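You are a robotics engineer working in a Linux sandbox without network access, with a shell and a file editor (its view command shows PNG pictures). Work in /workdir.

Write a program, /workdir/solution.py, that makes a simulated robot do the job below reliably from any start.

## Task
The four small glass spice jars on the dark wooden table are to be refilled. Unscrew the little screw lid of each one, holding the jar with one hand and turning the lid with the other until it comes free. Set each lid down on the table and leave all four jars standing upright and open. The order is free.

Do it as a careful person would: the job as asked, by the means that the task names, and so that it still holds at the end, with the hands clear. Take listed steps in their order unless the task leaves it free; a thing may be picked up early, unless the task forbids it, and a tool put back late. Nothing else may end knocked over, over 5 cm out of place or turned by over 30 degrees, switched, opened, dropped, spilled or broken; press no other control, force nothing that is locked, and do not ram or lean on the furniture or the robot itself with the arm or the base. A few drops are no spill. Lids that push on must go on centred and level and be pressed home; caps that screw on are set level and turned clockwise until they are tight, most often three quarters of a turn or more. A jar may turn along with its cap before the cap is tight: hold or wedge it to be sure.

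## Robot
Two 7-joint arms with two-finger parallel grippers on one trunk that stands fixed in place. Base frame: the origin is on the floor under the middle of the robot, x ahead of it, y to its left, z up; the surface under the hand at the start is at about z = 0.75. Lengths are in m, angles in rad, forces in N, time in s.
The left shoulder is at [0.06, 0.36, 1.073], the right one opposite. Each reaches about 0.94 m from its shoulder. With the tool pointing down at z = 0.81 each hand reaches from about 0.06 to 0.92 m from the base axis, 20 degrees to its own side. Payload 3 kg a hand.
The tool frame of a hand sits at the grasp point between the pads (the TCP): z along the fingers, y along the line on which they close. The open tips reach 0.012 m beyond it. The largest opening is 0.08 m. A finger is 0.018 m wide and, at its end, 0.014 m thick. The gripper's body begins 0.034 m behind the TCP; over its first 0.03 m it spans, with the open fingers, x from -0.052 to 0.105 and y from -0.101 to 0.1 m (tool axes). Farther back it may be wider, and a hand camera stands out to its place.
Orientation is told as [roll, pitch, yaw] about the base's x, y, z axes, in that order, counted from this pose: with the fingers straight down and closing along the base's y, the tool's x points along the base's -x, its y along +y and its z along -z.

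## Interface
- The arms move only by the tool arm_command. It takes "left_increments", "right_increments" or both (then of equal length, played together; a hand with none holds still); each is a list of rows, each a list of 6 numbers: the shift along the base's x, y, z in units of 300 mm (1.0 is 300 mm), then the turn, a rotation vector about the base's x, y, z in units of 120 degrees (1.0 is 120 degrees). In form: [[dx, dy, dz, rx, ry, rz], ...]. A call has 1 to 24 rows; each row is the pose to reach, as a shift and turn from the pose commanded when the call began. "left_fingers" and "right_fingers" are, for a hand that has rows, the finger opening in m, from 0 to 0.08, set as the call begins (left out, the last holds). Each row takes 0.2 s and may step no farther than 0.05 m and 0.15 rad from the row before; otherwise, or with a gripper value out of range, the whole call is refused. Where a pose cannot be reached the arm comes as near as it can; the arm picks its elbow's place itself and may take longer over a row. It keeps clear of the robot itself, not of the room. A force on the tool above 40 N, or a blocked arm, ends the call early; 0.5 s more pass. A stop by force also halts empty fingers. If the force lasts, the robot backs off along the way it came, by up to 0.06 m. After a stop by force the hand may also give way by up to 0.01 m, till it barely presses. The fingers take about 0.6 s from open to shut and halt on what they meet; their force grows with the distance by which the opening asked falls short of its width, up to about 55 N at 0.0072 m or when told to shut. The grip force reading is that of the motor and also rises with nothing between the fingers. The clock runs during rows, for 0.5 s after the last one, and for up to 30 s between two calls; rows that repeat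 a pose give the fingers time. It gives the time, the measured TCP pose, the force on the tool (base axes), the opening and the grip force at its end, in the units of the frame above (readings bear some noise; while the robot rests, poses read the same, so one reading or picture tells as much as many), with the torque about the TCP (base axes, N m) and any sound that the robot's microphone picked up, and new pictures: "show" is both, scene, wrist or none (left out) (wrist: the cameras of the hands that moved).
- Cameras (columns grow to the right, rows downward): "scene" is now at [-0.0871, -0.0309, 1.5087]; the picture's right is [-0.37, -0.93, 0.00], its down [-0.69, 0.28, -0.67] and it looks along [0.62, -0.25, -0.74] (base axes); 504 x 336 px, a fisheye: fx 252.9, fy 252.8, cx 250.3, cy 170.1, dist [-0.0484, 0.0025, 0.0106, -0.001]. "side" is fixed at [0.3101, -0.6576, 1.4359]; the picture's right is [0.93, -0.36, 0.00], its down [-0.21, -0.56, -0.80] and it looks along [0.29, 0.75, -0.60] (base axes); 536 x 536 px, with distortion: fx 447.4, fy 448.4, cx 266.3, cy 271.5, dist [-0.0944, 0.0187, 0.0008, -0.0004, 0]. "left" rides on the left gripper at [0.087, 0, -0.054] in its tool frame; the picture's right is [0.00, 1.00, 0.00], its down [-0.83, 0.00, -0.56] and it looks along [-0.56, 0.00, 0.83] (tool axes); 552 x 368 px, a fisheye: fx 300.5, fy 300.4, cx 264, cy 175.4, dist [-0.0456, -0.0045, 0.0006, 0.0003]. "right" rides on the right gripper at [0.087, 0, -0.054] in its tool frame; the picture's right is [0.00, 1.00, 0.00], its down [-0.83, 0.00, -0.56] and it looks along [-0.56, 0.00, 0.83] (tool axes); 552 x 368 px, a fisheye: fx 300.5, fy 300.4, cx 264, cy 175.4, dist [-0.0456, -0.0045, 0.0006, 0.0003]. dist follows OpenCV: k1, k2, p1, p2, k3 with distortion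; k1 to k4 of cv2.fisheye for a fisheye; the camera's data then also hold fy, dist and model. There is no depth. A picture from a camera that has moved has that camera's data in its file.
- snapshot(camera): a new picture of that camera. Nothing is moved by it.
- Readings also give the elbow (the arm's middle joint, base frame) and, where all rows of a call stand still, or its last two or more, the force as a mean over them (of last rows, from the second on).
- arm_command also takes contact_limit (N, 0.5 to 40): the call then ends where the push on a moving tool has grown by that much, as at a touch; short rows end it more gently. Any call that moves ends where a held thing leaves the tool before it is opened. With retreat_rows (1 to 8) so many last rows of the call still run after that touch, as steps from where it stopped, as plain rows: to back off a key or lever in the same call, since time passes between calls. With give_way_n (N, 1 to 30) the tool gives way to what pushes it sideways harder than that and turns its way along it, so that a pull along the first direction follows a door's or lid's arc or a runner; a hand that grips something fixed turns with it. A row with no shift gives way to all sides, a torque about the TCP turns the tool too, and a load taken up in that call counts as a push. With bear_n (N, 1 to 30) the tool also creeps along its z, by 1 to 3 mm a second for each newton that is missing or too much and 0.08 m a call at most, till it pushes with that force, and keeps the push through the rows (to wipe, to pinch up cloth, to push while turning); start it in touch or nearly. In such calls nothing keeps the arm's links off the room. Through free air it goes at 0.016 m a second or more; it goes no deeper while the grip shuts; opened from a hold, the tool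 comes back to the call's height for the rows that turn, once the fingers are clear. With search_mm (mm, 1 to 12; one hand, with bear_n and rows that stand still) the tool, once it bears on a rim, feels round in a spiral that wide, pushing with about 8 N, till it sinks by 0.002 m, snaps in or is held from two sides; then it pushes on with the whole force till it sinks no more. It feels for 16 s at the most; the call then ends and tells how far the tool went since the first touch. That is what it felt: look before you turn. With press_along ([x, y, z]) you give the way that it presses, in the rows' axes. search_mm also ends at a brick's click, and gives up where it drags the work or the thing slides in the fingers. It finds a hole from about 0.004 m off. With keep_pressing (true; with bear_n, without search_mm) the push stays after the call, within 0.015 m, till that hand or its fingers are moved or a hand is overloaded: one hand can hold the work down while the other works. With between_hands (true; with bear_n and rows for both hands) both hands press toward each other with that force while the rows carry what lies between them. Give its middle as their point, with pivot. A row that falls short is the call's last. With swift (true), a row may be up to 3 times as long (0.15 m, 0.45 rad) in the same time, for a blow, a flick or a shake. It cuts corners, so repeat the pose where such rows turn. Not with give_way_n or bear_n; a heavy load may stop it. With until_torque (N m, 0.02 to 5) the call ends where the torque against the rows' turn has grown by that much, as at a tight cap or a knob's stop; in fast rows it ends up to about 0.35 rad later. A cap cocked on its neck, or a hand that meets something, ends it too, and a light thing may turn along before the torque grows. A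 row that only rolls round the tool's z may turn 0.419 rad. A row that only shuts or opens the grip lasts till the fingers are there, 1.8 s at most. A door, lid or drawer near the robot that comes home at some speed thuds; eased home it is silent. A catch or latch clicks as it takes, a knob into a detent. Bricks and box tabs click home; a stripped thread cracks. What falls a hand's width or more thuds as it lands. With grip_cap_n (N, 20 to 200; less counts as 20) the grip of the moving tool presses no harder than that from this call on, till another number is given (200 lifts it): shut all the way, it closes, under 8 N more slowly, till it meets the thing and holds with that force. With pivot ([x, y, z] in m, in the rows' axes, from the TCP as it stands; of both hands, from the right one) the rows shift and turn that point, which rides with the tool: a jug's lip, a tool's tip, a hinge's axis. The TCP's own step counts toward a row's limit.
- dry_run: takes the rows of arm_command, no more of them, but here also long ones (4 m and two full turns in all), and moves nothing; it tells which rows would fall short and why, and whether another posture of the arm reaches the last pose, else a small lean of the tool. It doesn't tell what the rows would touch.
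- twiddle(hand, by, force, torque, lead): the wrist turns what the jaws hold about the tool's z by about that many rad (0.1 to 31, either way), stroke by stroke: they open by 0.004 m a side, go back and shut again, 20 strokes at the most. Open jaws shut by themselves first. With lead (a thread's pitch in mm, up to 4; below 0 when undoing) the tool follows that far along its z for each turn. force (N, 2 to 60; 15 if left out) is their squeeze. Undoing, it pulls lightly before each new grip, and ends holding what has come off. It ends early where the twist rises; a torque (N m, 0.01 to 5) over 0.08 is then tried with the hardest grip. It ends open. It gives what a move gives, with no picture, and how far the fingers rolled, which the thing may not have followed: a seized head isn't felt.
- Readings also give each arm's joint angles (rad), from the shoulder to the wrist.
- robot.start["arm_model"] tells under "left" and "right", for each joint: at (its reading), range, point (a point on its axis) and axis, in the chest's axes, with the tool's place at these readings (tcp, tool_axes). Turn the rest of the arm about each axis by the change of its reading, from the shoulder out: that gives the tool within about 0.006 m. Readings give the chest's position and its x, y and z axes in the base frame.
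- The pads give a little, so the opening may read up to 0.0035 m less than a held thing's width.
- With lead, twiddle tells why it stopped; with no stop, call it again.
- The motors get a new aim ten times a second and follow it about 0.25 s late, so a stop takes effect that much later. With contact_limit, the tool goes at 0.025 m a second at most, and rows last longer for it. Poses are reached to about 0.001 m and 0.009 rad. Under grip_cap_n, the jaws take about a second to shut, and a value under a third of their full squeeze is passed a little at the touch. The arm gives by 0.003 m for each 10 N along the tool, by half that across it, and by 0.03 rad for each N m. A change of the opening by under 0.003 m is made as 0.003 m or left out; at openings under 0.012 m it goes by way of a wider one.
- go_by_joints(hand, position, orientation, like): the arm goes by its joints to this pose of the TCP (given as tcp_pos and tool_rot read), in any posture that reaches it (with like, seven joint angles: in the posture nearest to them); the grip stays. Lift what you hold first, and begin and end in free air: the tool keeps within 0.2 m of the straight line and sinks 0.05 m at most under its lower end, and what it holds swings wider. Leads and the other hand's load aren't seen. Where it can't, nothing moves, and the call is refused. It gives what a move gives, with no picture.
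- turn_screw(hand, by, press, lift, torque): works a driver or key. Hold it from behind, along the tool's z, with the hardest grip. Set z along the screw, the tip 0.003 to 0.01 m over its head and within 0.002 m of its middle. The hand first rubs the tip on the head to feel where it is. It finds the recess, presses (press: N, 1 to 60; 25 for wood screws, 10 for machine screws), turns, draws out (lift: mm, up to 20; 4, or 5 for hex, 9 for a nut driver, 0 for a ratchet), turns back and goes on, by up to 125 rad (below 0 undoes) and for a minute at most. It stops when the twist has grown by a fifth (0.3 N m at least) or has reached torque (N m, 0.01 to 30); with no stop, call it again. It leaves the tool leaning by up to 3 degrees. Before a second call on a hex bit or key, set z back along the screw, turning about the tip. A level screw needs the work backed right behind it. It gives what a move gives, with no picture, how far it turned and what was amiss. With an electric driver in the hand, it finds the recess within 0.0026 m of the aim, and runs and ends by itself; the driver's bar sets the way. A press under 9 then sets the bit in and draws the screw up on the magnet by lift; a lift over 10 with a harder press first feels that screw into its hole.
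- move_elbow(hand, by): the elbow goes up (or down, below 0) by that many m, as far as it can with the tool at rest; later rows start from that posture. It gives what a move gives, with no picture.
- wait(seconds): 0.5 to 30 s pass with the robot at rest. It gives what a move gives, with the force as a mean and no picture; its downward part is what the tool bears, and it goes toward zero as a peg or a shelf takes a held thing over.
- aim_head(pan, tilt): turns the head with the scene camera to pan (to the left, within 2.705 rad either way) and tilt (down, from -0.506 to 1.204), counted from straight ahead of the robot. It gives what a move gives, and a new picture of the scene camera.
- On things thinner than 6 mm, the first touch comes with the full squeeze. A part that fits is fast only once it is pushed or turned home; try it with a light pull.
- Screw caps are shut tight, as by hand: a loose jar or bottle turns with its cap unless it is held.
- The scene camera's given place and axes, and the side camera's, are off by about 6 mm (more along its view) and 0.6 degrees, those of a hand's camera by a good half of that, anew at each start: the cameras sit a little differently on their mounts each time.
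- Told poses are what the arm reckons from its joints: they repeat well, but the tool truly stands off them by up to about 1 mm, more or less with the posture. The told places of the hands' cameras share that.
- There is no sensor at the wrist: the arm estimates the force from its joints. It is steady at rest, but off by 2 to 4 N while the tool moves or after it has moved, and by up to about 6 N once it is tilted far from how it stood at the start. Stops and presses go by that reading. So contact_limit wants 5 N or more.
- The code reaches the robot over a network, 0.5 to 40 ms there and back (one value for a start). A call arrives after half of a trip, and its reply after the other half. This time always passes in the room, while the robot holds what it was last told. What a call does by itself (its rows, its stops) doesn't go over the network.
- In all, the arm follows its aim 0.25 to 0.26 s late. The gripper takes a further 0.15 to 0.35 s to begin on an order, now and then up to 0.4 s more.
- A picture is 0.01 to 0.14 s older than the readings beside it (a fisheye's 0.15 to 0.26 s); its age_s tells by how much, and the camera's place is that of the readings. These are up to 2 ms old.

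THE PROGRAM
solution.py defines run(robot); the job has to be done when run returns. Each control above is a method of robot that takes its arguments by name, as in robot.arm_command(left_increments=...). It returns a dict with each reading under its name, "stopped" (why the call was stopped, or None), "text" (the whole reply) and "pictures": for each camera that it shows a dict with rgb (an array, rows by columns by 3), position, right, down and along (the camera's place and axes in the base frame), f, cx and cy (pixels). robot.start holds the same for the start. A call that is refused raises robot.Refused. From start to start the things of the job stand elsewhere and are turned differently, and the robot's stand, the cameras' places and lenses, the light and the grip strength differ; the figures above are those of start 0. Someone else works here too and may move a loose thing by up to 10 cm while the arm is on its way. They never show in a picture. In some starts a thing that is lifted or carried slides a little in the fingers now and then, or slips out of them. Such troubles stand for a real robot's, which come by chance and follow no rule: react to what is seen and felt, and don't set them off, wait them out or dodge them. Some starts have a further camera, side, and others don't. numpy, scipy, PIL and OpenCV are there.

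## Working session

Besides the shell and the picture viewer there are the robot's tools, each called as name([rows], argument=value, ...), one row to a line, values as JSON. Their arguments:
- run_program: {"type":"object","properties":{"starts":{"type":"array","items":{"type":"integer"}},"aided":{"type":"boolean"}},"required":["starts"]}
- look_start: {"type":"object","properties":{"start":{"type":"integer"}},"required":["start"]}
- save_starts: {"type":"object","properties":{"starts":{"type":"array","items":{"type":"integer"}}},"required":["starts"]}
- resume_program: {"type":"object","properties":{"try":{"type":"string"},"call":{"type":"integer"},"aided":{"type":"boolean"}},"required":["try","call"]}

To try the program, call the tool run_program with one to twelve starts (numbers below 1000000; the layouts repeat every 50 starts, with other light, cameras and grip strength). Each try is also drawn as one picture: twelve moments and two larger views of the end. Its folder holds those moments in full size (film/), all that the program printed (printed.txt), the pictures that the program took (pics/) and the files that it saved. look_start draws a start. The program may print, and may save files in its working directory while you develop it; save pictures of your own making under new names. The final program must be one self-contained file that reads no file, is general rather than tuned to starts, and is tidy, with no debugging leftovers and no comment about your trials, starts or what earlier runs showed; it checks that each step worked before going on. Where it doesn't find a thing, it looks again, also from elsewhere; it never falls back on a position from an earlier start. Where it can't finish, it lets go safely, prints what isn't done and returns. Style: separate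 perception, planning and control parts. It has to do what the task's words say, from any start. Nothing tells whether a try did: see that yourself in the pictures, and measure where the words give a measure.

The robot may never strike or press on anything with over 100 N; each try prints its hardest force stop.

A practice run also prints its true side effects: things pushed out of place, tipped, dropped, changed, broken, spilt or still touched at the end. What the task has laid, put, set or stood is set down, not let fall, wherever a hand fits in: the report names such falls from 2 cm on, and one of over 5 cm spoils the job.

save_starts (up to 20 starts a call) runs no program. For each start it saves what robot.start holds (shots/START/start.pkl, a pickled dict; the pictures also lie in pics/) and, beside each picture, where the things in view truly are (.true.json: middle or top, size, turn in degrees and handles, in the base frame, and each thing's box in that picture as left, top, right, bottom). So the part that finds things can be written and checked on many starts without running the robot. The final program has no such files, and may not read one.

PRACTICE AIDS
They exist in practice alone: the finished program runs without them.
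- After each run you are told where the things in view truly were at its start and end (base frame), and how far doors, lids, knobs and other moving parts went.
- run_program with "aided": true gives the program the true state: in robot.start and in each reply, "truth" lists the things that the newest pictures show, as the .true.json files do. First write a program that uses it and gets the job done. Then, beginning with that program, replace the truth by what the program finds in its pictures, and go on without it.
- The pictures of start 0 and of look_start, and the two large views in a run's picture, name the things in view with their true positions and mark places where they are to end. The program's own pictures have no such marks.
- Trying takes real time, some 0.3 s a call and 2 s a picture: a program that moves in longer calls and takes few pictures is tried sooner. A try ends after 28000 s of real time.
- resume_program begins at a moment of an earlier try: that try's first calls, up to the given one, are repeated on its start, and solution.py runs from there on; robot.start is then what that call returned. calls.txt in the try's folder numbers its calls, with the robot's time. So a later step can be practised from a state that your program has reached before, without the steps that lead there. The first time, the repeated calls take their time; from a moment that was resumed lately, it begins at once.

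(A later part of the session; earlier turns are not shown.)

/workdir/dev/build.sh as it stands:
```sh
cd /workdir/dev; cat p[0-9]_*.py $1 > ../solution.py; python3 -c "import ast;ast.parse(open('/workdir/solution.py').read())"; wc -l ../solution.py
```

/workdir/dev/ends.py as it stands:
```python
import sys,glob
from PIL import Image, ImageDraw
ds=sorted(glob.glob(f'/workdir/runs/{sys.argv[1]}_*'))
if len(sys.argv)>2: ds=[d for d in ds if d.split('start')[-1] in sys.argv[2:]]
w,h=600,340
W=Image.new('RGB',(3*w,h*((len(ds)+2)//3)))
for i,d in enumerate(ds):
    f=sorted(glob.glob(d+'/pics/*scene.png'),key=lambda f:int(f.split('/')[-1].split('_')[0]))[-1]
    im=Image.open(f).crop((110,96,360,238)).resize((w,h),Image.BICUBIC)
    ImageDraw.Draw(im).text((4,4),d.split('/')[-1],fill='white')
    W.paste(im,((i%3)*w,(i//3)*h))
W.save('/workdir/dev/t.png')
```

View /workdir/dev/t.png

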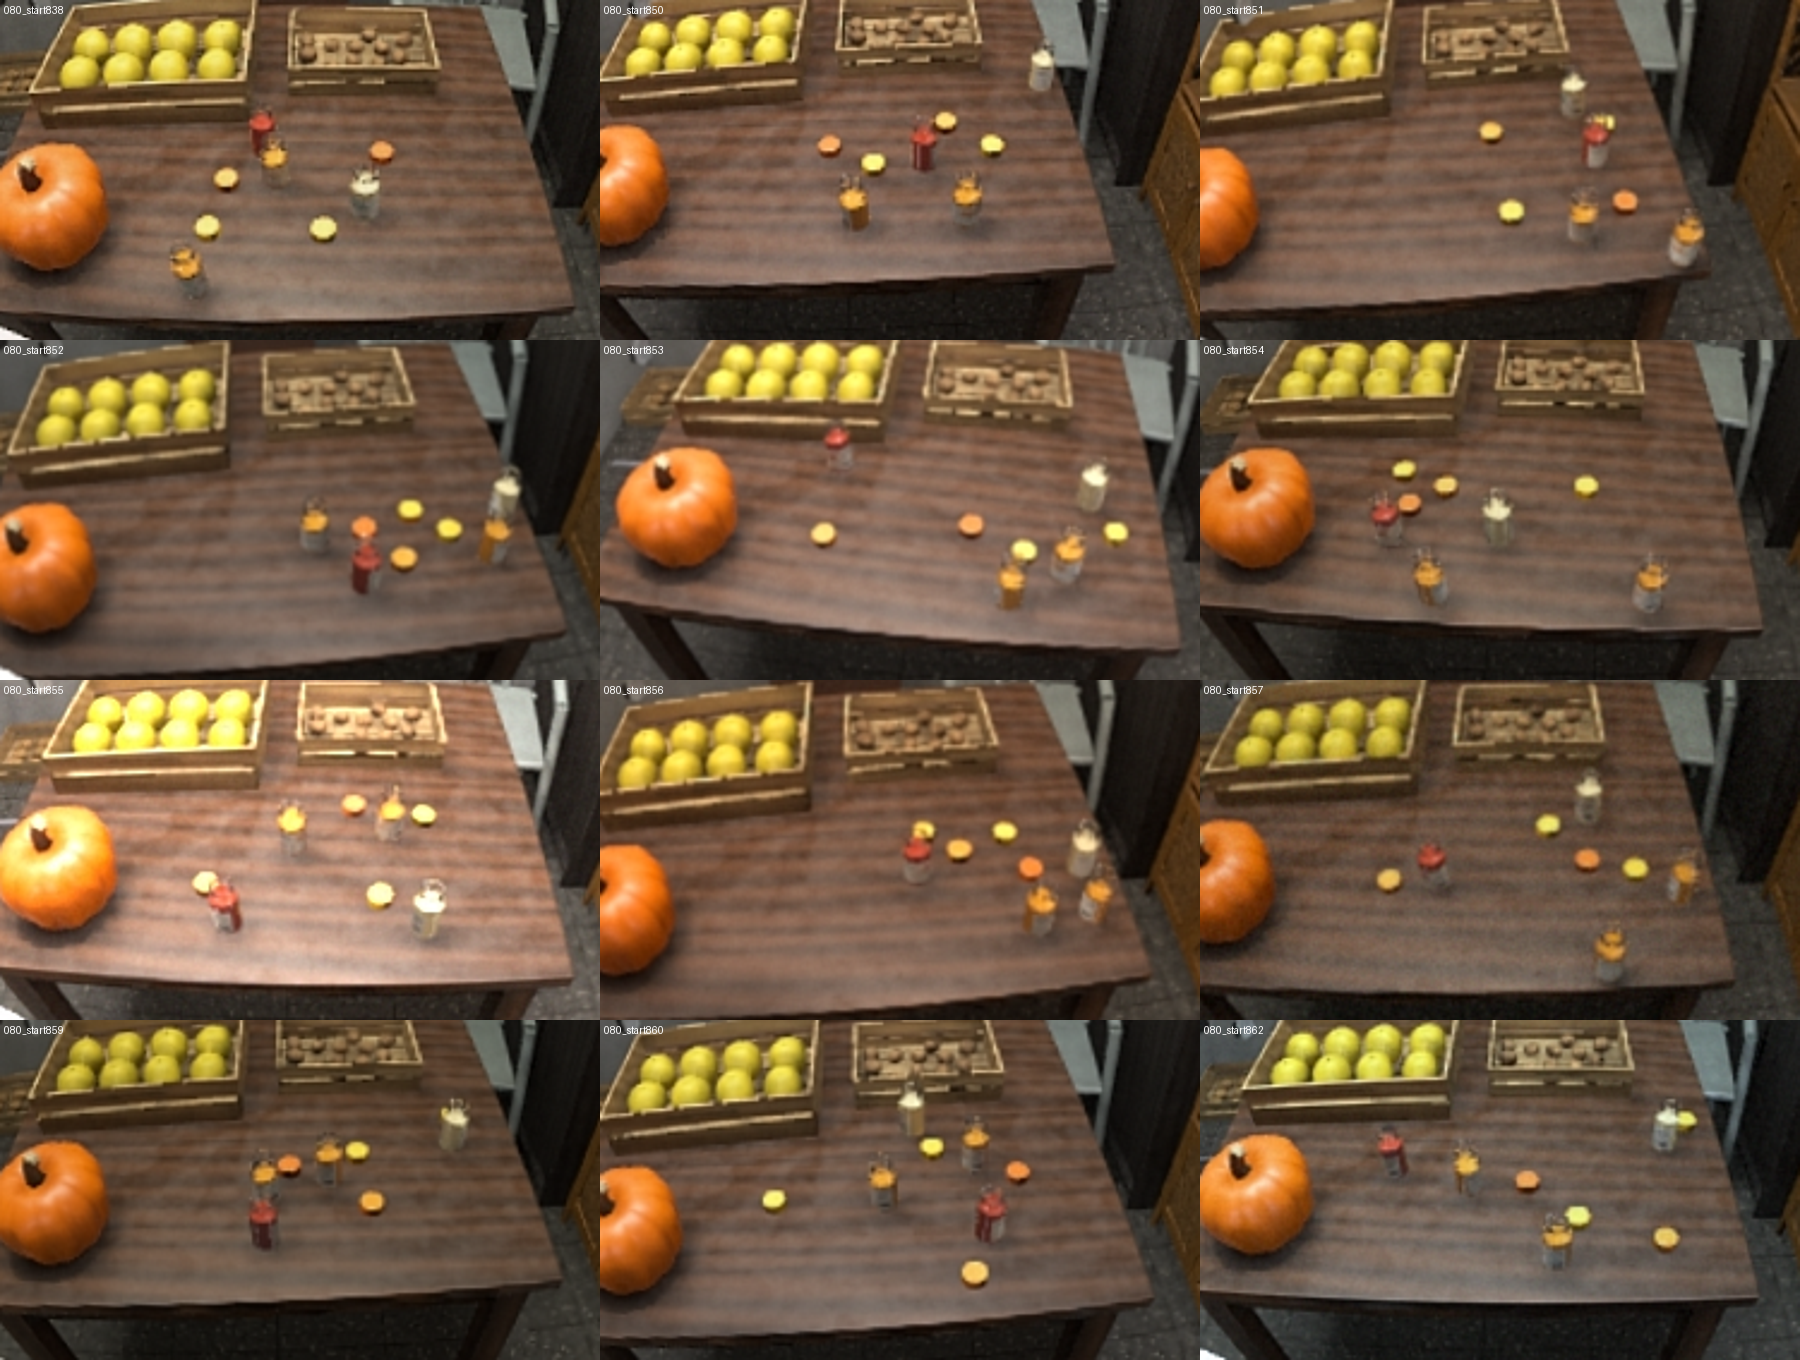

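```bash
cd /workdir; sh dev/build.sh; cp solution.py dev/v6_clean.py; mkdir -p dev/bak7; cp dev/p[0-9]_*.py dev/bak7/
```

```text
1684 ../solution.py
```

run_program(starts=[863,865,866,868,869,870,871,873,874,876,877,878])

```text
start 863: the program ran to its end; ended at 520 s after 364 calls; force stops 0; side effects: none; picture: runs/081_start863/film.png
truly, at the start (base frame, m): spice jar middle [0.337, -0.149, 0.8], turned 95.0 degrees; spice jar middle [0.513, 0.001, 0.8], turned -8.0 degrees; spice jar middle [0.721, 0.046, 0.8], turned -59.0 degrees; spice jar middle [0.558, -0.261, 0.8], turned 62.0 degrees; lid middle [0.558, -0.261, 0.844], turned 62.0 degrees; lid middle [0.337, -0.149, 0.844], turned 95.0 degrees; lid middle [0.721, 0.046, 0.844], turned -59.0 degrees; lid middle [0.513, 0.001, 0.844], turned -8.0 degrees; quince middle [0.817, 0.198, 0.795], turned -174.0 degrees; quince middle [0.817, 0.294, 0.797], turned -157.0 degrees; pumpkin middle [0.476, 0.446, 0.837], turned -91.0 degrees; quince middle [0.819, 0.389, 0.797], turned -55.0 degrees; quince middle [0.91, 0.196, 0.797], turned -22.0 degrees; quince crate middle [0.864, 0.341, 0.8], turned -91.0 degrees; walnut middle [0.838, -0.018, 0.771], turned -79.0 degrees; quince middle [0.91, 0.293, 0.799], turned 45.0 degrees
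truly, at the end (base frame, m): spice jar middle [0.337, -0.149, 0.8], turned 94.0 degrees; spice jar middle [0.513, 0.002, 0.8], turned -8.0 degrees; spice jar middle [0.721, 0.045, 0.8], turned -57.0 degrees; spice jar middle [0.558, -0.261, 0.8], turned 62.0 degrees; pumpkin middle [0.476, 0.446, 0.837], turned -91.0 degrees
All four jars stand open, and their lids lie on the table.

start 865: the program ran to its end; ended at 650 s after 474 calls; force stops 0; side effects: none; picture: runs/081_start865/film.png
truly, at the start (base frame, m): spice jar middle [0.533, 0.283, 0.8], turned -98.0 degrees; spice jar middle [0.545, 0.21, 0.8], turned 95.0 degrees; spice jar middle [0.545, 0.098, 0.8], turned 93.0 degrees; spice jar middle [0.646, 0.252, 0.8], turned -136.0 degrees; lid middle [0.533, 0.283, 0.844], turned -98.0 degrees; lid middle [0.545, 0.21, 0.844], turned 95.0 degrees; lid middle [0.545, 0.098, 0.844], turned 93.0 degrees; pumpkin middle [0.473, 0.541, 0.837], turned -87.0 degrees; lid middle [0.646, 0.252, 0.844], turned -136.0 degrees
truly, at the end (base frame, m): spice jar middle [0.505, 0.295, 0.8], turned -96.0 degrees; spice jar middle [0.52, 0.196, 0.8], turned 95.0 degrees; spice jar middle [0.545, 0.098, 0.8], turned 93.0 degrees; spice jar middle [0.648, 0.251, 0.8], turned -135.0 degrees
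All four jars stand open, and their lids lie on the table.

start 866: the program ran to its end; ended at 573 s after 458 calls; force stops 0; side effects: none; picture: runs/081_start866/film.png
truly, at the start (base frame, m): spice jar middle [0.417, 0.193, 0.8], turned 10.0 degrees; spice jar middle [0.388, -0.06, 0.8], turned 122.0 degrees; spice jar middle [0.779, 0.035, 0.8], turned 27.0 degrees; spice jar middle [0.687, -0.01, 0.8], turned -93.0 degrees; lid middle [0.687, -0.01, 0.844], turned -93.0 degrees; lid middle [0.417, 0.193, 0.844], turned 10.0 degrees; pumpkin middle [0.488, 0.462, 0.837], turned -87.0 degrees; lid middle [0.779, 0.035, 0.844], turned 27.0 degrees; walnut middle [0.883, -0.146, 0.771], turned 33.0 degrees; lid middle [0.388, -0.06, 0.844], turned 122.0 degrees; walnut middle [0.868, -0.1, 0.771], turned -177.0 degrees; quince middle [0.839, 0.335, 0.797], turned -153.0 degrees; quince middle [0.846, 0.239, 0.795], turned -170.0 degrees; walnut middle [0.925, -0.112, 0.771], turned -167.0 degrees; walnut middle [0.903, -0.068, 0.771], turned 32.0 degrees; walnut middle [0.865, -0.017, 0.772], turned -94.0 degrees
truly, at the end (base frame, m): spice jar middle [0.417, 0.193, 0.8], turned 10.0 degrees; spice jar middle [0.392, -0.06, 0.8], turned 121.0 degrees; spice jar middle [0.772, 0.035, 0.8], turned 27.0 degrees; spice jar middle [0.687, -0.01, 0.8], turned -92.0 degrees; pumpkin middle [0.488, 0.462, 0.837], turned -87.0 degrees
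All four jars stand open, and their lids lie on the table.

start 868: the program ran to its end; ended at 829 s after 830 calls; force stops 0; side effects: none; picture: runs/081_start868/film.png
truly, at the start (base frame, m): spice jar middle [0.567, 0.115, 0.8], turned -165.0 degrees; spice jar middle [0.67, 0.077, 0.8], turned 42.0 degrees; spice jar middle [0.511, 0.261, 0.8], turned -64.0 degrees; spice jar middle [0.768, 0.07, 0.8], turned 95.0 degrees; lid middle [0.511, 0.261, 0.844], turned -64.0 degrees; pumpkin middle [0.52, 0.48, 0.837], turned -88.0 degrees; lid middle [0.67, 0.077, 0.844], turned 42.0 degrees; lid middle [0.768, 0.07, 0.844], turned 95.0 degrees; lid middle [0.567, 0.115, 0.844], turned -165.0 degrees; walnut middle [0.883, -0.093, 0.771], turned -178.0 degrees; walnut middle [0.897, -0.139, 0.771], turned 31.0 degrees; walnut middle [0.882, -0.01, 0.772], turned -96.0 degrees; walnut middle [0.919, -0.062, 0.771], turned 30.0 degrees; walnut middle [0.94, -0.107, 0.771], turned -169.0 degrees; walnut middle [0.901, 0.032, 0.771], turned -77.0 degrees; walnut middle [0.924, -0.012, 0.771], turned -169.0 degrees
truly, at the end (base frame, m): spice jar middle [0.567, 0.114, 0.8], turned -165.0 degrees; spice jar middle [0.67, 0.077, 0.8], turned 42.0 degrees; spice jar middle [0.506, 0.281, 0.8], turned -64.0 degrees; spice jar middle [0.767, 0.071, 0.8], turned 96.0 degrees
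All four jars stand open, and their lids lie on the table.

start 869: the program ran to its end; ended at 544 s after 429 calls; force stops 0; side effects: none; picture: runs/081_start869/film.png
truly, at the start (base frame, m): spice jar middle [0.398, 0.178, 0.8], turned -100.0 degrees; spice jar middle [0.397, -0.019, 0.8], turned 76.0 degrees; spice jar middle [0.547, 0.175, 0.8], turned 123.0 degrees; spice jar middle [0.886, -0.165, 0.8], turned 143.0 degrees; lid middle [0.397, -0.019, 0.844], turned 76.0 degrees; lid middle [0.547, 0.175, 0.844], turned 123.0 degrees; lid middle [0.398, 0.178, 0.844], turned -100.0 degrees; pumpkin middle [0.429, 0.506, 0.837], turned -83.0 degrees; lid middle [0.886, -0.165, 0.844], turned 143.0 degrees; walnut middle [0.861, -0.076, 0.771], turned 36.0 degrees; walnut middle [0.843, -0.031, 0.771], turned -173.0 degrees; quince middle [0.787, 0.401, 0.797], turned -150.0 degrees; quince middle [0.8, 0.306, 0.795], turned -166.0 degrees; quince middle [0.776, 0.495, 0.797], turned -48.0 degrees; walnut middle [0.834, 0.051, 0.772], turned -91.0 degrees; walnut middle [0.876, 0.003, 0.771], turned 35.0 degrees
truly, at the end (base frame, m): spice jar middle [0.398, 0.178, 0.8], turned -94.0 degrees; spice jar middle [0.397, -0.02, 0.8], turned 77.0 degrees; spice jar middle [0.547, 0.175, 0.8], turned 124.0 degrees; spice jar middle [0.885, -0.193, 0.8], turned 142.0 degrees
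All four jars stand open, and their lids lie on the table.

start 870: the program ran to its end; ended at 439 s after 281 calls; force stops 0; side effects: none; picture: runs/081_start870/film.png
truly, at the start (base frame, m): spice jar middle [0.353, 0.042, 0.8], turned 37.0 degrees; spice jar middle [0.402, 0.18, 0.8], turned -45.0 degrees; spice jar middle [0.623, 0.147, 0.8], turned 21.0 degrees; spice jar middle [0.503, -0.093, 0.8], turned 178.0 degrees; lid middle [0.402, 0.18, 0.844], turned -45.0 degrees; lid middle [0.503, -0.093, 0.844], turned 178.0 degrees; lid middle [0.623, 0.147, 0.844], turned 21.0 degrees; pumpkin middle [0.532, 0.479, 0.837], turned -96.0 degrees; lid middle [0.353, 0.042, 0.844], turned 37.0 degrees; walnut middle [0.819, -0.136, 0.771], turned 174.0 degrees; walnut middle [0.826, -0.184, 0.771], turned 24.0 degrees; walnut middle [0.828, -0.054, 0.772], turned -103.0 degrees
truly, at the end (base frame, m): spice jar middle [0.353, 0.043, 0.8], turned 37.0 degrees; spice jar middle [0.402, 0.182, 0.8], turned -43.0 degrees; spice jar middle [0.623, 0.146, 0.8], turned 23.0 degrees; spice jar middle [0.502, -0.093, 0.8], turned 178.0 degrees
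All four jars stand open, and their lids lie on the table.

start 871: the program ran to its end; ended at 434 s after 287 calls; force stops 0; side effects: none; picture: runs/081_start871/film.png
truly, at the start (base frame, m): spice jar middle [0.48, 0.125, 0.8], turned 74.0 degrees; spice jar middle [0.561, -0.255, 0.8], turned 111.0 degrees; spice jar middle [0.495, -0.042, 0.8], turned -58.0 degrees; spice jar middle [0.625, -0.183, 0.8], turned 121.0 degrees; lid middle [0.48, 0.125, 0.844], turned 74.0 degrees; lid middle [0.561, -0.255, 0.844], turned 111.0 degrees; lid middle [0.495, -0.042, 0.844], turned -58.0 degrees; lid middle [0.625, -0.183, 0.844], turned 121.0 degrees; quince middle [0.896, 0.248, 0.795], turned -171.0 degrees; pumpkin middle [0.544, 0.479, 0.837], turned -88.0 degrees; quince middle [0.892, 0.344, 0.797], turned -155.0 degrees; walnut middle [0.928, 0.033, 0.771], turned -76.0 degrees; walnut middle [0.908, -0.009, 0.772], turned -96.0 degrees; walnut middle [0.97, 0.079, 0.772], turned 70.0 degrees; quince middle [0.989, 0.25, 0.797], turned -19.0 degrees; quince middle [0.889, 0.438, 0.797], turned -53.0 degrees
truly, at the end (base frame, m): spice jar middle [0.482, 0.124, 0.8], turned 73.0 degrees; spice jar middle [0.561, -0.255, 0.8], turned 111.0 degrees; spice jar middle [0.498, -0.043, 0.8], turned -59.0 degrees; spice jar middle [0.625, -0.183, 0.8], turned 124.0 degrees
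All four jars stand open, and their lids lie on the table.

start 873: the program ran to its end; ended at 619 s after 501 calls; force stops 0; side effects: none; picture: runs/081_start873/film.png
truly, at the start (base frame, m): spice jar middle [0.408, 0.082, 0.8], turned -146.0 degrees; spice jar middle [0.489, -0.278, 0.8], turned -80.0 degrees; spice jar middle [0.801, -0.215, 0.8], turned 77.0 degrees; spice jar middle [0.661, -0.272, 0.8], turned 67.0 degrees; lid middle [0.489, -0.278, 0.844], turned -80.0 degrees; lid middle [0.661, -0.272, 0.844], turned 67.0 degrees; lid middle [0.408, 0.082, 0.844], turned -146.0 degrees; walnut middle [0.875, -0.017, 0.772], turned -98.0 degrees; lid middle [0.801, -0.215, 0.844], turned 77.0 degrees; walnut middle [0.896, 0.025, 0.771], turned -79.0 degrees; walnut middle [0.873, -0.099, 0.771], turned 179.0 degrees; walnut middle [0.917, -0.02, 0.771], turned -171.0 degrees; walnut middle [0.911, -0.07, 0.771], turned 28.0 degrees; quince middle [0.875, 0.241, 0.795], turned -174.0 degrees; walnut middle [0.941, 0.068, 0.772], turned 68.0 degrees; walnut crate middle [0.937, -0.037, 0.785], turned -91.0 degrees
truly, at the end (base frame, m): spice jar middle [0.407, 0.082, 0.8], turned -146.0 degrees; spice jar middle [0.488, -0.278, 0.8], turned -80.0 degrees; spice jar middle [0.792, -0.214, 0.8], turned 79.0 degrees; spice jar middle [0.661, -0.272, 0.8], turned 68.0 degrees
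All four jars stand open, and their lids lie on the table.

start 874: the program ran to its end; ended at 584 s after 407 calls; force stops 0; side effects: none; picture: runs/081_start874/film.png
truly, at the start (base frame, m): spice jar middle [0.495, 0.236, 0.8], turned -93.0 degrees; spice jar middle [0.586, -0.068, 0.8], turned -161.0 degrees; spice jar middle [0.429, 0.041, 0.8], turned 3.0 degrees; spice jar middle [0.718, -0.154, 0.8], turned 18.0 degrees; lid middle [0.495, 0.236, 0.844], turned -93.0 degrees; lid middle [0.586, -0.068, 0.844], turned -161.0 degrees; lid middle [0.718, -0.154, 0.844], turned 18.0 degrees; pumpkin middle [0.442, 0.448, 0.837], turned -88.0 degrees; lid middle [0.429, 0.041, 0.844], turned 3.0 degrees; quince middle [0.791, 0.316, 0.797], turned -154.0 degrees; quince middle [0.788, 0.41, 0.797], turned -52.0 degrees; quince middle [0.796, 0.22, 0.795], turned -170.0 degrees; walnut middle [0.827, -0.166, 0.771], turned 32.0 degrees; quince crate middle [0.836, 0.365, 0.8], turned -88.0 degrees; quince middle [0.784, 0.507, 0.797], turned 120.0 degrees; walnut middle [0.811, -0.037, 0.772], turned -95.0 degrees
truly, at the end (base frame, m): spice jar middle [0.493, 0.206, 0.8], turned -93.0 degrees; spice jar middle [0.585, -0.069, 0.8], turned -161.0 degrees; spice jar middle [0.429, 0.039, 0.8], turned 3.0 degrees; spice jar middle [0.717, -0.153, 0.8], turned 16.0 degrees; pumpkin middle [0.442, 0.448, 0.837], turned -88.0 degrees
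All four jars stand open, and their lids lie on the table.

start 876: the program ran to its end; ended at 775 s after 698 calls; force stops 0; side effects: none; picture: runs/081_start876/film.png
truly, at the start (base frame, m): spice jar middle [0.556, -0.056, 0.8], turned -73.0 degrees; spice jar middle [0.46, 0.099, 0.8], turned 147.0 degrees; spice jar middle [0.663, 0.068, 0.8], turned -18.0 degrees; spice jar middle [0.553, 0.079, 0.8], turned -25.0 degrees; pumpkin middle [0.514, 0.35, 0.837], turned -97.0 degrees; lid middle [0.553, 0.079, 0.844], turned -25.0 degrees; lid middle [0.556, -0.056, 0.844], turned -73.0 degrees; lid middle [0.46, 0.099, 0.844], turned 147.0 degrees; lid middle [0.663, 0.068, 0.844], turned -18.0 degrees; walnut middle [0.799, -0.189, 0.772], turned -104.0 degrees; walnut middle [0.788, -0.271, 0.771], turned 173.0 degrees; walnut middle [0.795, -0.319, 0.771], turned 22.0 degrees; walnut middle [0.825, -0.15, 0.771], turned -85.0 degrees; walnut middle [0.829, -0.245, 0.771], turned 22.0 degrees; walnut middle [0.84, -0.197, 0.771], turned -178.0 degrees; quince middle [0.837, 0.163, 0.797], turned -164.0 degrees
truly, at the end (base frame, m): spice jar middle [0.555, -0.055, 0.8], turned -65.0 degrees; spice jar middle [0.46, 0.1, 0.8], turned 155.0 degrees; spice jar middle [0.665, 0.069, 0.8], turned -15.0 degrees; spice jar middle [0.553, 0.071, 0.8], turned -26.0 degrees; pumpkin middle [0.514, 0.35, 0.837], turned -97.0 degrees
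All four jars stand open, and their lids lie on the table.

start 877: the program ran to its end; ended at 527 s after 385 calls; force stops 0; side effects: none; picture: runs/081_start877/film.png
truly, at the start (base frame, m): spice jar middle [0.382, 0.156, 0.8], turned 72.0 degrees; spice jar middle [0.368, -0.115, 0.8], turned 176.0 degrees; spice jar middle [0.728, 0.004, 0.8], turned 76.0 degrees; spice jar middle [0.685, -0.196, 0.8], turned 86.0 degrees; lid middle [0.382, 0.156, 0.844], turned 72.0 degrees; lid middle [0.685, -0.196, 0.844], turned 86.0 degrees; lid middle [0.368, -0.115, 0.844], turned 176.0 degrees; lid middle [0.728, 0.004, 0.844], turned 76.0 degrees; quince middle [0.829, 0.177, 0.795], turned -178.0 degrees; pumpkin middle [0.51, 0.453, 0.837], turned -96.0 degrees; quince middle [0.837, 0.273, 0.797], turned -162.0 degrees; walnut middle [0.807, -0.209, 0.771], turned 24.0 degrees; walnut middle [0.799, -0.161, 0.771], turned 174.0 degrees; walnut middle [0.833, -0.04, 0.771], turned -84.0 degrees; walnut middle [0.808, -0.079, 0.772], turned -103.0 degrees; walnut middle [0.881, 0.0, 0.772], turned 63.0 degrees
truly, at the end (base frame, m): spice jar middle [0.378, 0.156, 0.8], turned 72.0 degrees; spice jar middle [0.367, -0.116, 0.8], turned 176.0 degrees; spice jar middle [0.73, 0.004, 0.8], turned 78.0 degrees; spice jar middle [0.683, -0.197, 0.8], turned 86.0 degrees; pumpkin middle [0.51, 0.453, 0.837], turned -96.0 degrees
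All four jars stand open, and their lids lie on the table.

start 878: the program ran to its end; ended at 564 s after 459 calls; force stops 0; side effects: none; picture: runs/081_start878/film.png
truly, at the start (base frame, m): spice jar middle [0.398, -0.226, 0.8], turned 100.0 degrees; spice jar middle [0.598, -0.177, 0.8], turned -32.0 degrees; spice jar middle [0.517, 0.139, 0.8], turned 118.0 degrees; spice jar middle [0.764, -0.33, 0.8], turned -135.0 degrees; lid middle [0.517, 0.139, 0.844], turned 118.0 degrees; lid middle [0.398, -0.226, 0.844], turned 100.0 degrees; lid middle [0.598, -0.177, 0.844], turned -32.0 degrees; lid middle [0.764, -0.33, 0.844], turned -135.0 degrees
truly, at the end (base frame, m): spice jar middle [0.398, -0.226, 0.8], turned 99.0 degrees; spice jar middle [0.598, -0.177, 0.8], turned -32.0 degrees; spice jar middle [0.514, 0.141, 0.8], turned 120.0 degrees; spice jar middle [0.768, -0.309, 0.8], turned -135.0 degrees
All four jars stand open, and their lids lie on the table.
```

```bash
cd /workdir; python3 dev/ends.py 081
```

```text
(no output)
```

View /workdir/dev/t.png

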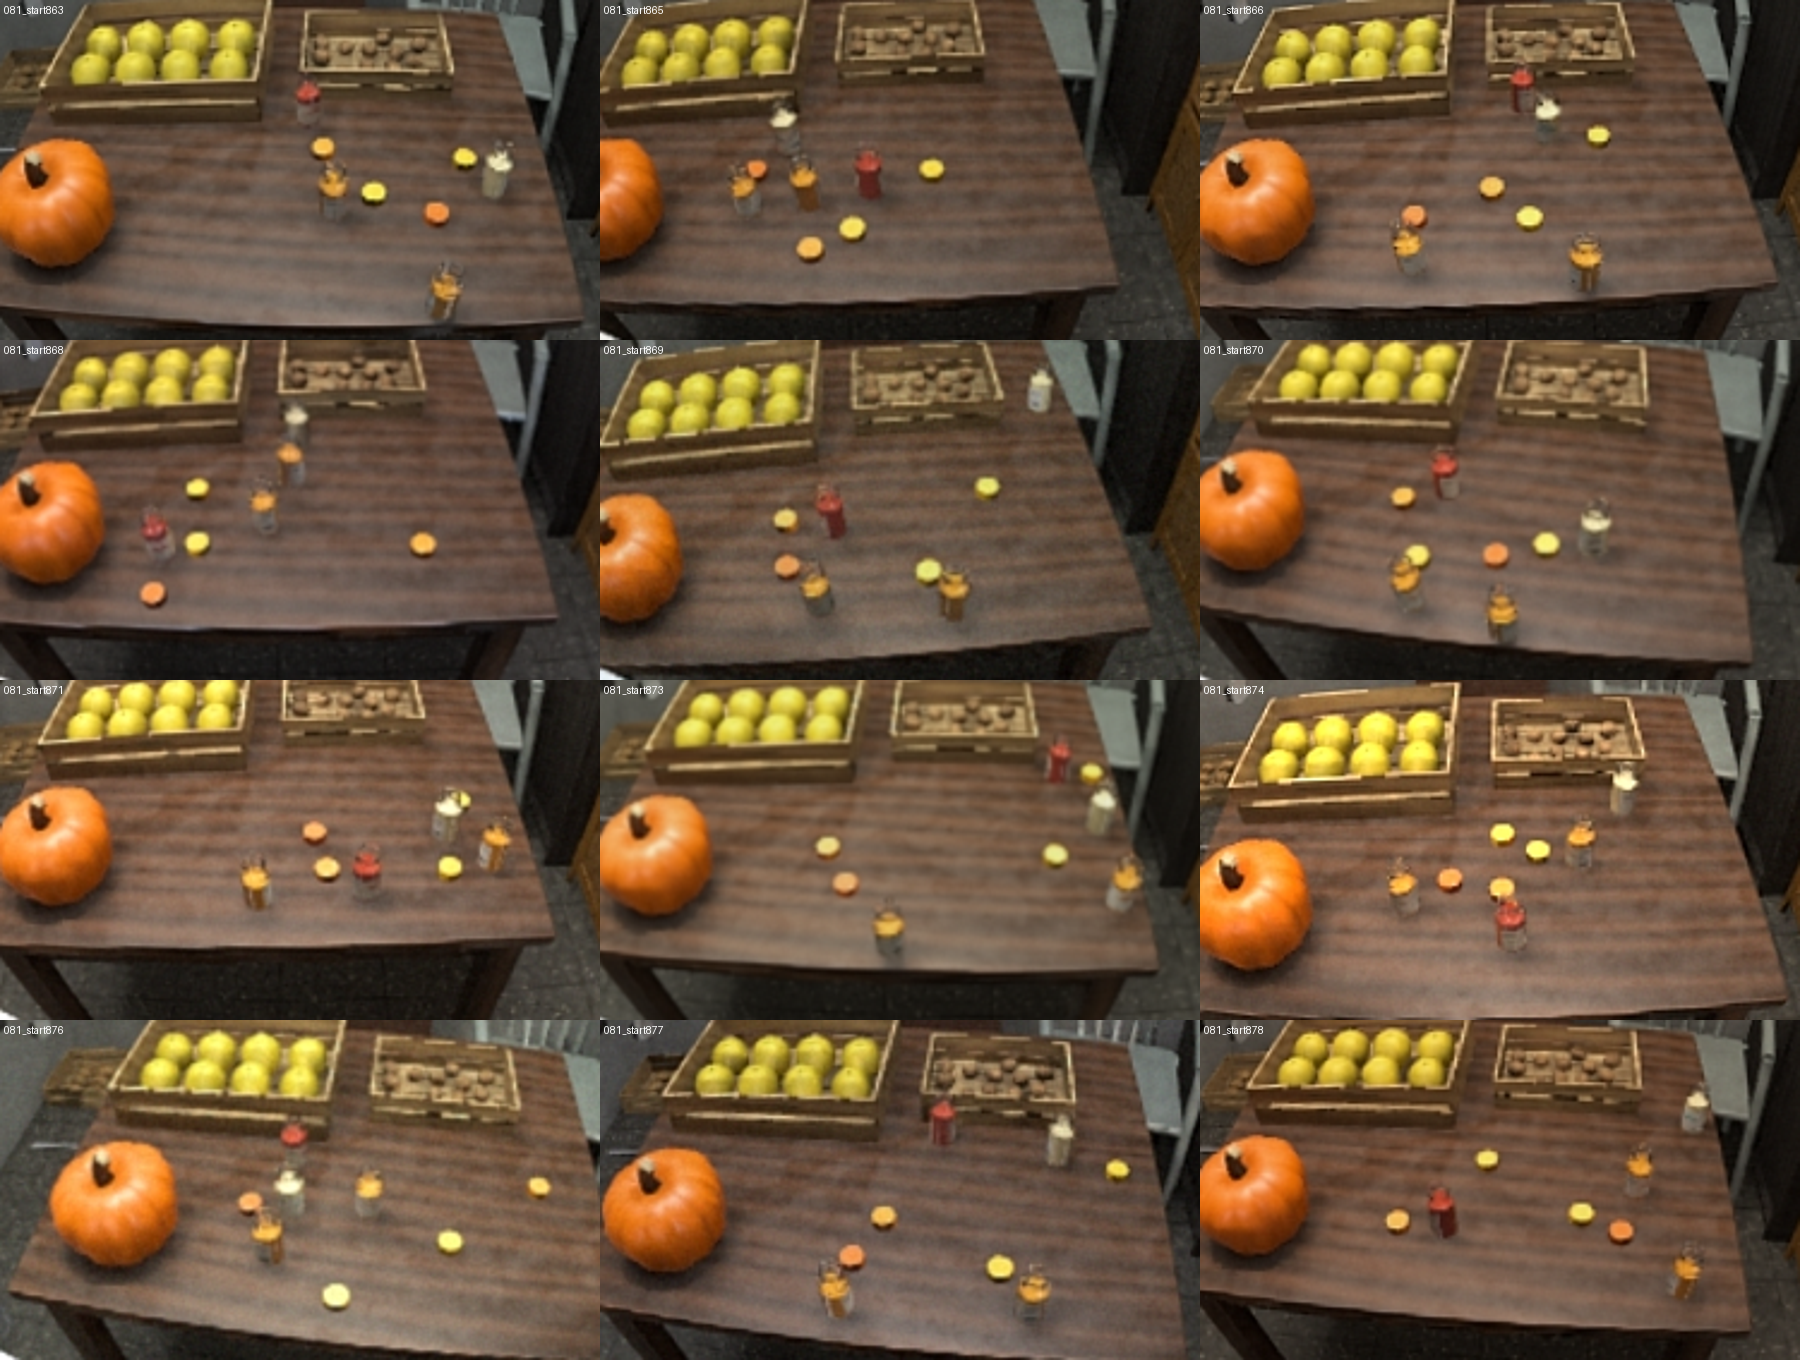

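run_program(starts=[879,880,881,882,883,884,885,886,887,888,889,890])

```text
start 879: the program ran to its end; ended at 562 s after 403 calls; force stops 0; side effects: none; picture: runs/082_start879/film.png
truly, at the start (base frame, m): spice jar middle [0.522, 0.09, 0.8], turned 103.0 degrees; spice jar middle [0.506, -0.221, 0.8], turned -150.0 degrees; spice jar middle [0.582, -0.025, 0.8], turned -84.0 degrees; spice jar middle [0.656, 0.11, 0.8], turned 136.0 degrees; lid middle [0.522, 0.09, 0.844], turned 103.0 degrees; lid middle [0.506, -0.221, 0.844], turned -150.0 degrees; lid middle [0.656, 0.11, 0.844], turned 136.0 degrees; lid middle [0.582, -0.025, 0.844], turned -84.0 degrees; pumpkin middle [0.545, 0.441, 0.837], turned -90.0 degrees; quince middle [0.89, 0.198, 0.795], turned -173.0 degrees; quince middle [0.888, 0.295, 0.797], turned -156.0 degrees
truly, at the end (base frame, m): spice jar middle [0.521, 0.087, 0.8], turned 103.0 degrees; spice jar middle [0.507, -0.22, 0.8], turned -154.0 degrees; spice jar middle [0.583, -0.026, 0.8], turned -84.0 degrees; spice jar middle [0.663, 0.11, 0.8], turned 135.0 degrees
All four jars stand open, and their lids lie on the table.

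start 880: the program ran to its end; ended at 702 s after 635 calls; force stops 0; side effects: none; picture: runs/082_start880/film.png
truly, at the start (base frame, m): spice jar middle [0.505, -0.039, 0.8], turned -62.0 degrees; spice jar middle [0.535, 0.246, 0.8], turned -56.0 degrees; spice jar middle [0.67, 0.29, 0.8], turned 175.0 degrees; spice jar middle [0.732, -0.077, 0.8], turned -173.0 degrees; lid middle [0.535, 0.246, 0.844], turned -56.0 degrees; lid middle [0.732, -0.077, 0.844], turned -173.0 degrees; lid middle [0.505, -0.039, 0.844], turned -62.0 degrees; lid middle [0.67, 0.29, 0.844], turned 175.0 degrees; pumpkin middle [0.48, 0.492, 0.837], turned -91.0 degrees; walnut middle [0.814, -0.098, 0.771], turned 179.0 degrees; walnut middle [0.826, -0.145, 0.771], turned 28.0 degrees; walnut middle [0.817, -0.016, 0.772], turned -99.0 degrees; walnut middle [0.852, -0.069, 0.771], turned 27.0 degrees; walnut middle [0.87, -0.115, 0.771], turned -172.0 degrees; walnut middle [0.859, -0.02, 0.771], turned -172.0 degrees; walnut middle [0.839, 0.025, 0.771], turned -79.0 degrees
truly, at the end (base frame, m): spice jar middle [0.504, -0.039, 0.8], turned -62.0 degrees; spice jar middle [0.532, 0.247, 0.8], turned -57.0 degrees; spice jar middle [0.655, 0.283, 0.8], turned 174.0 degrees; spice jar middle [0.73, -0.078, 0.8], turned -172.0 degrees
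All four jars stand open, and their lids lie on the table.

start 881: the program ran to its end; ended at 614 s after 407 calls; force stops 0; side effects: none; picture: runs/082_start881/film.png
truly, at the start (base frame, m): spice jar middle [0.612, 0.235, 0.8], turned 150.0 degrees; spice jar middle [0.692, -0.133, 0.8], turned 114.0 degrees; spice jar middle [0.465, 0.21, 0.8], turned -154.0 degrees; spice jar middle [0.647, 0.001, 0.8], turned -104.0 degrees; lid middle [0.692, -0.133, 0.844], turned 114.0 degrees; lid middle [0.647, 0.001, 0.844], turned -104.0 degrees; lid middle [0.612, 0.235, 0.844], turned 150.0 degrees; lid middle [0.465, 0.21, 0.844], turned -154.0 degrees; pumpkin middle [0.538, 0.454, 0.837], turned -88.0 degrees; walnut middle [0.907, -0.115, 0.771], turned -178.0 degrees; walnut middle [0.921, -0.162, 0.771], turned 31.0 degrees; walnut middle [0.905, -0.033, 0.772], turned -95.0 degrees; walnut middle [0.943, -0.084, 0.771], turned 31.0 degrees; walnut middle [0.963, -0.129, 0.771], turned -168.0 degrees; walnut middle [0.924, 0.01, 0.771], turned -76.0 degrees; walnut middle [0.947, -0.034, 0.771], turned -168.0 degrees
truly, at the end (base frame, m): spice jar middle [0.613, 0.236, 0.8], turned 152.0 degrees; spice jar middle [0.693, -0.134, 0.8], turned 115.0 degrees; spice jar middle [0.466, 0.21, 0.8], turned -154.0 degrees; spice jar middle [0.648, 0.004, 0.8], turned -102.0 degrees
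All four jars stand open, and their lids lie on the table.

start 882: the program ran to its end; ended at 518 s after 363 calls; force stops 0; side effects: none; picture: runs/082_start882/film.png
truly, at the start (base frame, m): spice jar middle [0.41, -0.162, 0.8], turned 96.0 degrees; spice jar middle [0.557, -0.11, 0.8], turned 176.0 degrees; spice jar middle [0.731, 0.077, 0.8], turned -52.0 degrees; spice jar middle [0.637, -0.034, 0.8], turned -32.0 degrees; lid middle [0.557, -0.11, 0.844], turned 176.0 degrees; lid middle [0.41, -0.162, 0.844], turned 96.0 degrees; lid middle [0.637, -0.034, 0.844], turned -32.0 degrees; lid middle [0.731, 0.077, 0.844], turned -52.0 degrees
truly, at the end (base frame, m): spice jar middle [0.41, -0.162, 0.8], turned 95.0 degrees; spice jar middle [0.557, -0.111, 0.8], turned 177.0 degrees; spice jar middle [0.735, 0.076, 0.8], turned -52.0 degrees; spice jar middle [0.637, -0.034, 0.8], turned -32.0 degrees
All four jars stand open, and their lids lie on the table.

start 883: the program ran to its end; ended at 567 s after 413 calls; force stops 0; side effects: none; picture: runs/082_start883/film.png
truly, at the start (base frame, m): spice jar middle [0.435, 0.217, 0.8], turned 104.0 degrees; spice jar middle [0.627, -0.255, 0.8], turned 6.0 degrees; spice jar middle [0.544, 0.011, 0.8], turned -92.0 degrees; spice jar middle [0.811, -0.001, 0.8], turned 137.0 degrees; lid middle [0.435, 0.217, 0.844], turned 104.0 degrees; lid middle [0.627, -0.255, 0.844], turned 6.0 degrees; lid middle [0.544, 0.011, 0.844], turned -92.0 degrees; pumpkin middle [0.52, 0.502, 0.837], turned -83.0 degrees; lid middle [0.811, -0.001, 0.844], turned 137.0 degrees
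truly, at the end (base frame, m): spice jar middle [0.435, 0.217, 0.8], turned 103.0 degrees; spice jar middle [0.627, -0.254, 0.8], turned 6.0 degrees; spice jar middle [0.544, 0.011, 0.8], turned -93.0 degrees; spice jar middle [0.81, -0.001, 0.8], turned 136.0 degrees
All four jars stand open, and their lids lie on the table.

start 884: the program ran to its end; ended at 849 s after 810 calls; force stops 0; side effects: none; picture: runs/082_start884/film.png
truly, at the start (base frame, m): spice jar middle [0.553, 0.056, 0.8], turned 176.0 degrees; spice jar middle [0.62, 0.165, 0.8], turned -108.0 degrees; spice jar middle [0.687, 0.481, 0.8], turned 62.0 degrees; spice jar middle [0.693, 0.324, 0.8], turned 143.0 degrees; lid middle [0.553, 0.056, 0.844], turned 176.0 degrees; lid middle [0.62, 0.165, 0.844], turned -108.0 degrees; pumpkin middle [0.503, 0.484, 0.837], turned -85.0 degrees; lid middle [0.687, 0.481, 0.844], turned 62.0 degrees; lid middle [0.693, 0.324, 0.844], turned 143.0 degrees; walnut middle [0.889, 0.012, 0.772], turned -93.0 degrees; walnut middle [0.895, -0.07, 0.771], turned -176.0 degrees; walnut middle [0.906, 0.055, 0.771], turned -74.0 degrees
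truly, at the end (base frame, m): spice jar middle [0.551, 0.056, 0.8], turned -175.0 degrees; spice jar middle [0.621, 0.166, 0.8], turned -108.0 degrees; spice jar middle [0.699, 0.485, 0.8], turned 62.0 degrees; spice jar middle [0.695, 0.319, 0.8], turned 143.0 degrees
All four jars stand open, and their lids lie on the table.

start 885: the program ran to its end; ended at 443 s after 283 calls; force stops 0; side effects: none; picture: runs/082_start885/film.png
truly, at the start (base frame, m): spice jar middle [0.637, 0.134, 0.8], turned 97.0 degrees; spice jar middle [0.581, -0.249, 0.8], turned 4.0 degrees; spice jar middle [0.488, 0.231, 0.8], turned -24.0 degrees; spice jar middle [0.537, -0.025, 0.8], turned 27.0 degrees; lid middle [0.581, -0.249, 0.844], turned 4.0 degrees; lid middle [0.488, 0.231, 0.844], turned -24.0 degrees; lid middle [0.637, 0.134, 0.844], turned 97.0 degrees; lid middle [0.537, -0.025, 0.844], turned 27.0 degrees; pumpkin middle [0.535, 0.488, 0.837], turned -93.0 degrees; walnut middle [0.856, -0.162, 0.771], turned 26.0 degrees; walnut middle [0.846, -0.115, 0.771], turned 176.0 degrees; walnut middle [0.901, -0.134, 0.771], turned -174.0 degrees; walnut middle [0.885, -0.087, 0.771], turned 25.0 degrees
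truly, at the end (base frame, m): spice jar middle [0.636, 0.135, 0.8], turned 97.0 degrees; spice jar middle [0.578, -0.249, 0.8], turned 6.0 degrees; spice jar middle [0.488, 0.23, 0.8], turned -24.0 degrees; spice jar middle [0.537, -0.022, 0.8], turned 28.0 degrees
All four jars stand open, and their lids lie on the table.

start 886: the program ran to its end; ended at 608 s after 473 calls; force stops 0; side effects: none; picture: runs/082_start886/film.png
truly, at the start (base frame, m): spice jar middle [0.465, -0.033, 0.8], turned -128.0 degrees; spice jar middle [0.571, -0.036, 0.8], turned 164.0 degrees; spice jar middle [0.529, 0.245, 0.8], turned -59.0 degrees; spice jar middle [0.683, -0.168, 0.8], turned -180.0 degrees; lid middle [0.683, -0.168, 0.844], turned -180.0 degrees; lid middle [0.529, 0.245, 0.844], turned -59.0 degrees; lid middle [0.571, -0.036, 0.844], turned 164.0 degrees; lid middle [0.465, -0.033, 0.844], turned -128.0 degrees; pumpkin middle [0.478, 0.445, 0.837], turned -88.0 degrees; walnut middle [0.842, -0.128, 0.771], turned -178.0 degrees; walnut middle [0.856, -0.174, 0.771], turned 31.0 degrees; quince middle [0.825, 0.308, 0.797], turned -155.0 degrees; quince middle [0.83, 0.212, 0.795], turned -171.0 degrees; walnut middle [0.841, -0.045, 0.772], turned -96.0 degrees; quince middle [0.823, 0.402, 0.797], turned -53.0 degrees; walnut middle [0.878, -0.097, 0.771], turned 30.0 degrees
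truly, at the end (base frame, m): spice jar middle [0.466, -0.033, 0.8], turned -126.0 degrees; spice jar middle [0.573, -0.037, 0.8], turned 164.0 degrees; spice jar middle [0.531, 0.249, 0.8], turned -58.0 degrees; spice jar middle [0.656, -0.17, 0.8], turned 180.0 degrees; pumpkin middle [0.478, 0.445, 0.837], turned -88.0 degrees
All four jars stand open, and their lids lie on the table.

start 887: the program ran to its end; ended at 445 s after 285 calls; force stops 0; side effects: none; picture: runs/082_start887/film.png
truly, at the start (base frame, m): spice jar middle [0.573, -0.061, 0.8], turned -27.0 degrees; spice jar middle [0.399, -0.045, 0.8], turned 70.0 degrees; spice jar middle [0.663, -0.124, 0.8], turned -115.0 degrees; spice jar middle [0.65, -0.034, 0.8], turned -172.0 degrees; lid middle [0.65, -0.034, 0.844], turned -172.0 degrees; lid middle [0.573, -0.061, 0.844], turned -27.0 degrees; lid middle [0.663, -0.124, 0.844], turned -115.0 degrees; lid middle [0.399, -0.045, 0.844], turned 70.0 degrees; quince middle [0.816, 0.284, 0.795], turned -168.0 degrees; walnut middle [0.842, 0.028, 0.772], turned -92.0 degrees; walnut middle [0.859, 0.071, 0.771], turned -73.0 degrees; walnut middle [0.899, 0.119, 0.772], turned 73.0 degrees; walnut middle [0.884, 0.029, 0.771], turned -166.0 degrees; quince middle [0.806, 0.379, 0.797], turned -152.0 degrees; walnut middle [0.849, -0.055, 0.771], turned -175.0 degrees; walnut middle [0.883, -0.022, 0.771], turned 34.0 degrees
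truly, at the end (base frame, m): spice jar middle [0.572, -0.061, 0.8], turned -16.0 degrees; spice jar middle [0.399, -0.045, 0.8], turned 70.0 degrees; spice jar middle [0.662, -0.124, 0.8], turned -115.0 degrees; spice jar middle [0.65, -0.034, 0.8], turned -172.0 degrees; pumpkin middle [0.452, 0.496, 0.837], turned -85.0 degrees
All four jars stand open, and their lids lie on the table.

start 888: the program ran to its end; ended at 512 s after 357 calls; force stops 0; side effects: none; picture: runs/082_start888/film.png
truly, at the start (base frame, m): spice jar middle [0.565, 0.098, 0.8], turned -87.0 degrees; spice jar middle [0.357, 0.208, 0.8], turned -1.0 degrees; spice jar middle [0.632, 0.122, 0.8], turned 54.0 degrees; spice jar middle [0.501, -0.044, 0.8], turned -121.0 degrees; lid middle [0.501, -0.044, 0.844], turned -121.0 degrees; pumpkin middle [0.455, 0.46, 0.837], turned -89.0 degrees; lid middle [0.357, 0.208, 0.844], turned -1.0 degrees; lid middle [0.632, 0.122, 0.844], turned 54.0 degrees; lid middle [0.565, 0.098, 0.844], turned -87.0 degrees; walnut middle [0.83, -0.161, 0.771], turned 31.0 degrees; quince middle [0.801, 0.322, 0.797], turned -155.0 degrees; quince middle [0.8, 0.416, 0.797], turned -53.0 degrees; walnut middle [0.853, -0.083, 0.771], turned 30.0 degrees; quince middle [0.805, 0.226, 0.795], turned -171.0 degrees; walnut middle [0.873, -0.128, 0.771], turned -169.0 degrees; walnut middle [0.857, -0.033, 0.771], turned -169.0 degrees
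truly, at the end (base frame, m): spice jar middle [0.564, 0.097, 0.8], turned -86.0 degrees; spice jar middle [0.357, 0.208, 0.8], turned -2.0 degrees; spice jar middle [0.634, 0.123, 0.8], turned 56.0 degrees; spice jar middle [0.501, -0.045, 0.8], turned -122.0 degrees; pumpkin middle [0.455, 0.46, 0.837], turned -89.0 degrees
All four jars stand open, and their lids lie on the table.

start 889: the program ran to its end; ended at 621 s after 477 calls; force stops 0; side effects: none; picture: runs/082_start889/film.png
truly, at the start (base frame, m): spice jar middle [0.578, 0.064, 0.8], turned 159.0 degrees; spice jar middle [0.624, -0.049, 0.8], turned -68.0 degrees; spice jar middle [0.698, 0.111, 0.8], turned -18.0 degrees; spice jar middle [0.718, -0.131, 0.8], turned -36.0 degrees; lid middle [0.578, 0.064, 0.844], turned 159.0 degrees; lid middle [0.698, 0.111, 0.844], turned -18.0 degrees; lid middle [0.718, -0.131, 0.844], turned -36.0 degrees; lid middle [0.624, -0.049, 0.844], turned -68.0 degrees; pumpkin middle [0.541, 0.465, 0.837], turned -95.0 degrees; quince middle [0.864, 0.194, 0.795], turned -178.0 degrees; quince middle [0.871, 0.29, 0.797], turned -161.0 degrees; walnut middle [0.847, -0.192, 0.771], turned 25.0 degrees; walnut middle [0.839, -0.145, 0.771], turned 175.0 degrees; quince middle [0.879, 0.384, 0.797], turned -59.0 degrees; walnut middle [0.893, -0.165, 0.771], turned -175.0 degrees; walnut middle [0.878, -0.118, 0.771], turned 24.0 degrees
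truly, at the end (base frame, m): spice jar middle [0.577, 0.064, 0.8], turned 158.0 degrees; spice jar middle [0.623, -0.049, 0.8], turned -67.0 degrees; spice jar middle [0.714, 0.111, 0.8], turned -18.0 degrees; spice jar middle [0.718, -0.131, 0.8], turned -36.0 degrees
All four jars stand open, and their lids lie on the table.

start 890: the program ran to its end; ended at 1045 s after 1057 calls; force stops 0; side effects: none; picture: runs/082_start890/film.png
truly, at the start (base frame, m): spice jar middle [0.439, 0.335, 0.8], turned 122.0 degrees; spice jar middle [0.638, 0.216, 0.8], turned -83.0 degrees; spice jar middle [0.649, 0.067, 0.8], turned 59.0 degrees; spice jar middle [0.555, 0.171, 0.8], turned -177.0 degrees; lid middle [0.439, 0.335, 0.844], turned 122.0 degrees; lid middle [0.649, 0.067, 0.844], turned 59.0 degrees; pumpkin middle [0.525, 0.537, 0.837], turned -86.0 degrees; lid middle [0.555, 0.171, 0.844], turned -177.0 degrees; lid middle [0.638, 0.216, 0.844], turned -83.0 degrees
truly, at the end (base frame, m): spice jar middle [0.439, 0.336, 0.8], turned 125.0 degrees; spice jar middle [0.64, 0.217, 0.8], turned -84.0 degrees; spice jar middle [0.656, 0.06, 0.8], turned 61.0 degrees; spice jar middle [0.555, 0.171, 0.8], turned -177.0 degrees
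Looking again, because the lid slid out of the right hand.
Looking again, because the right camera does not show the shut jar at x = 0.52, y = -0.16.
All four jars stand open, and their lids lie on the table.
```

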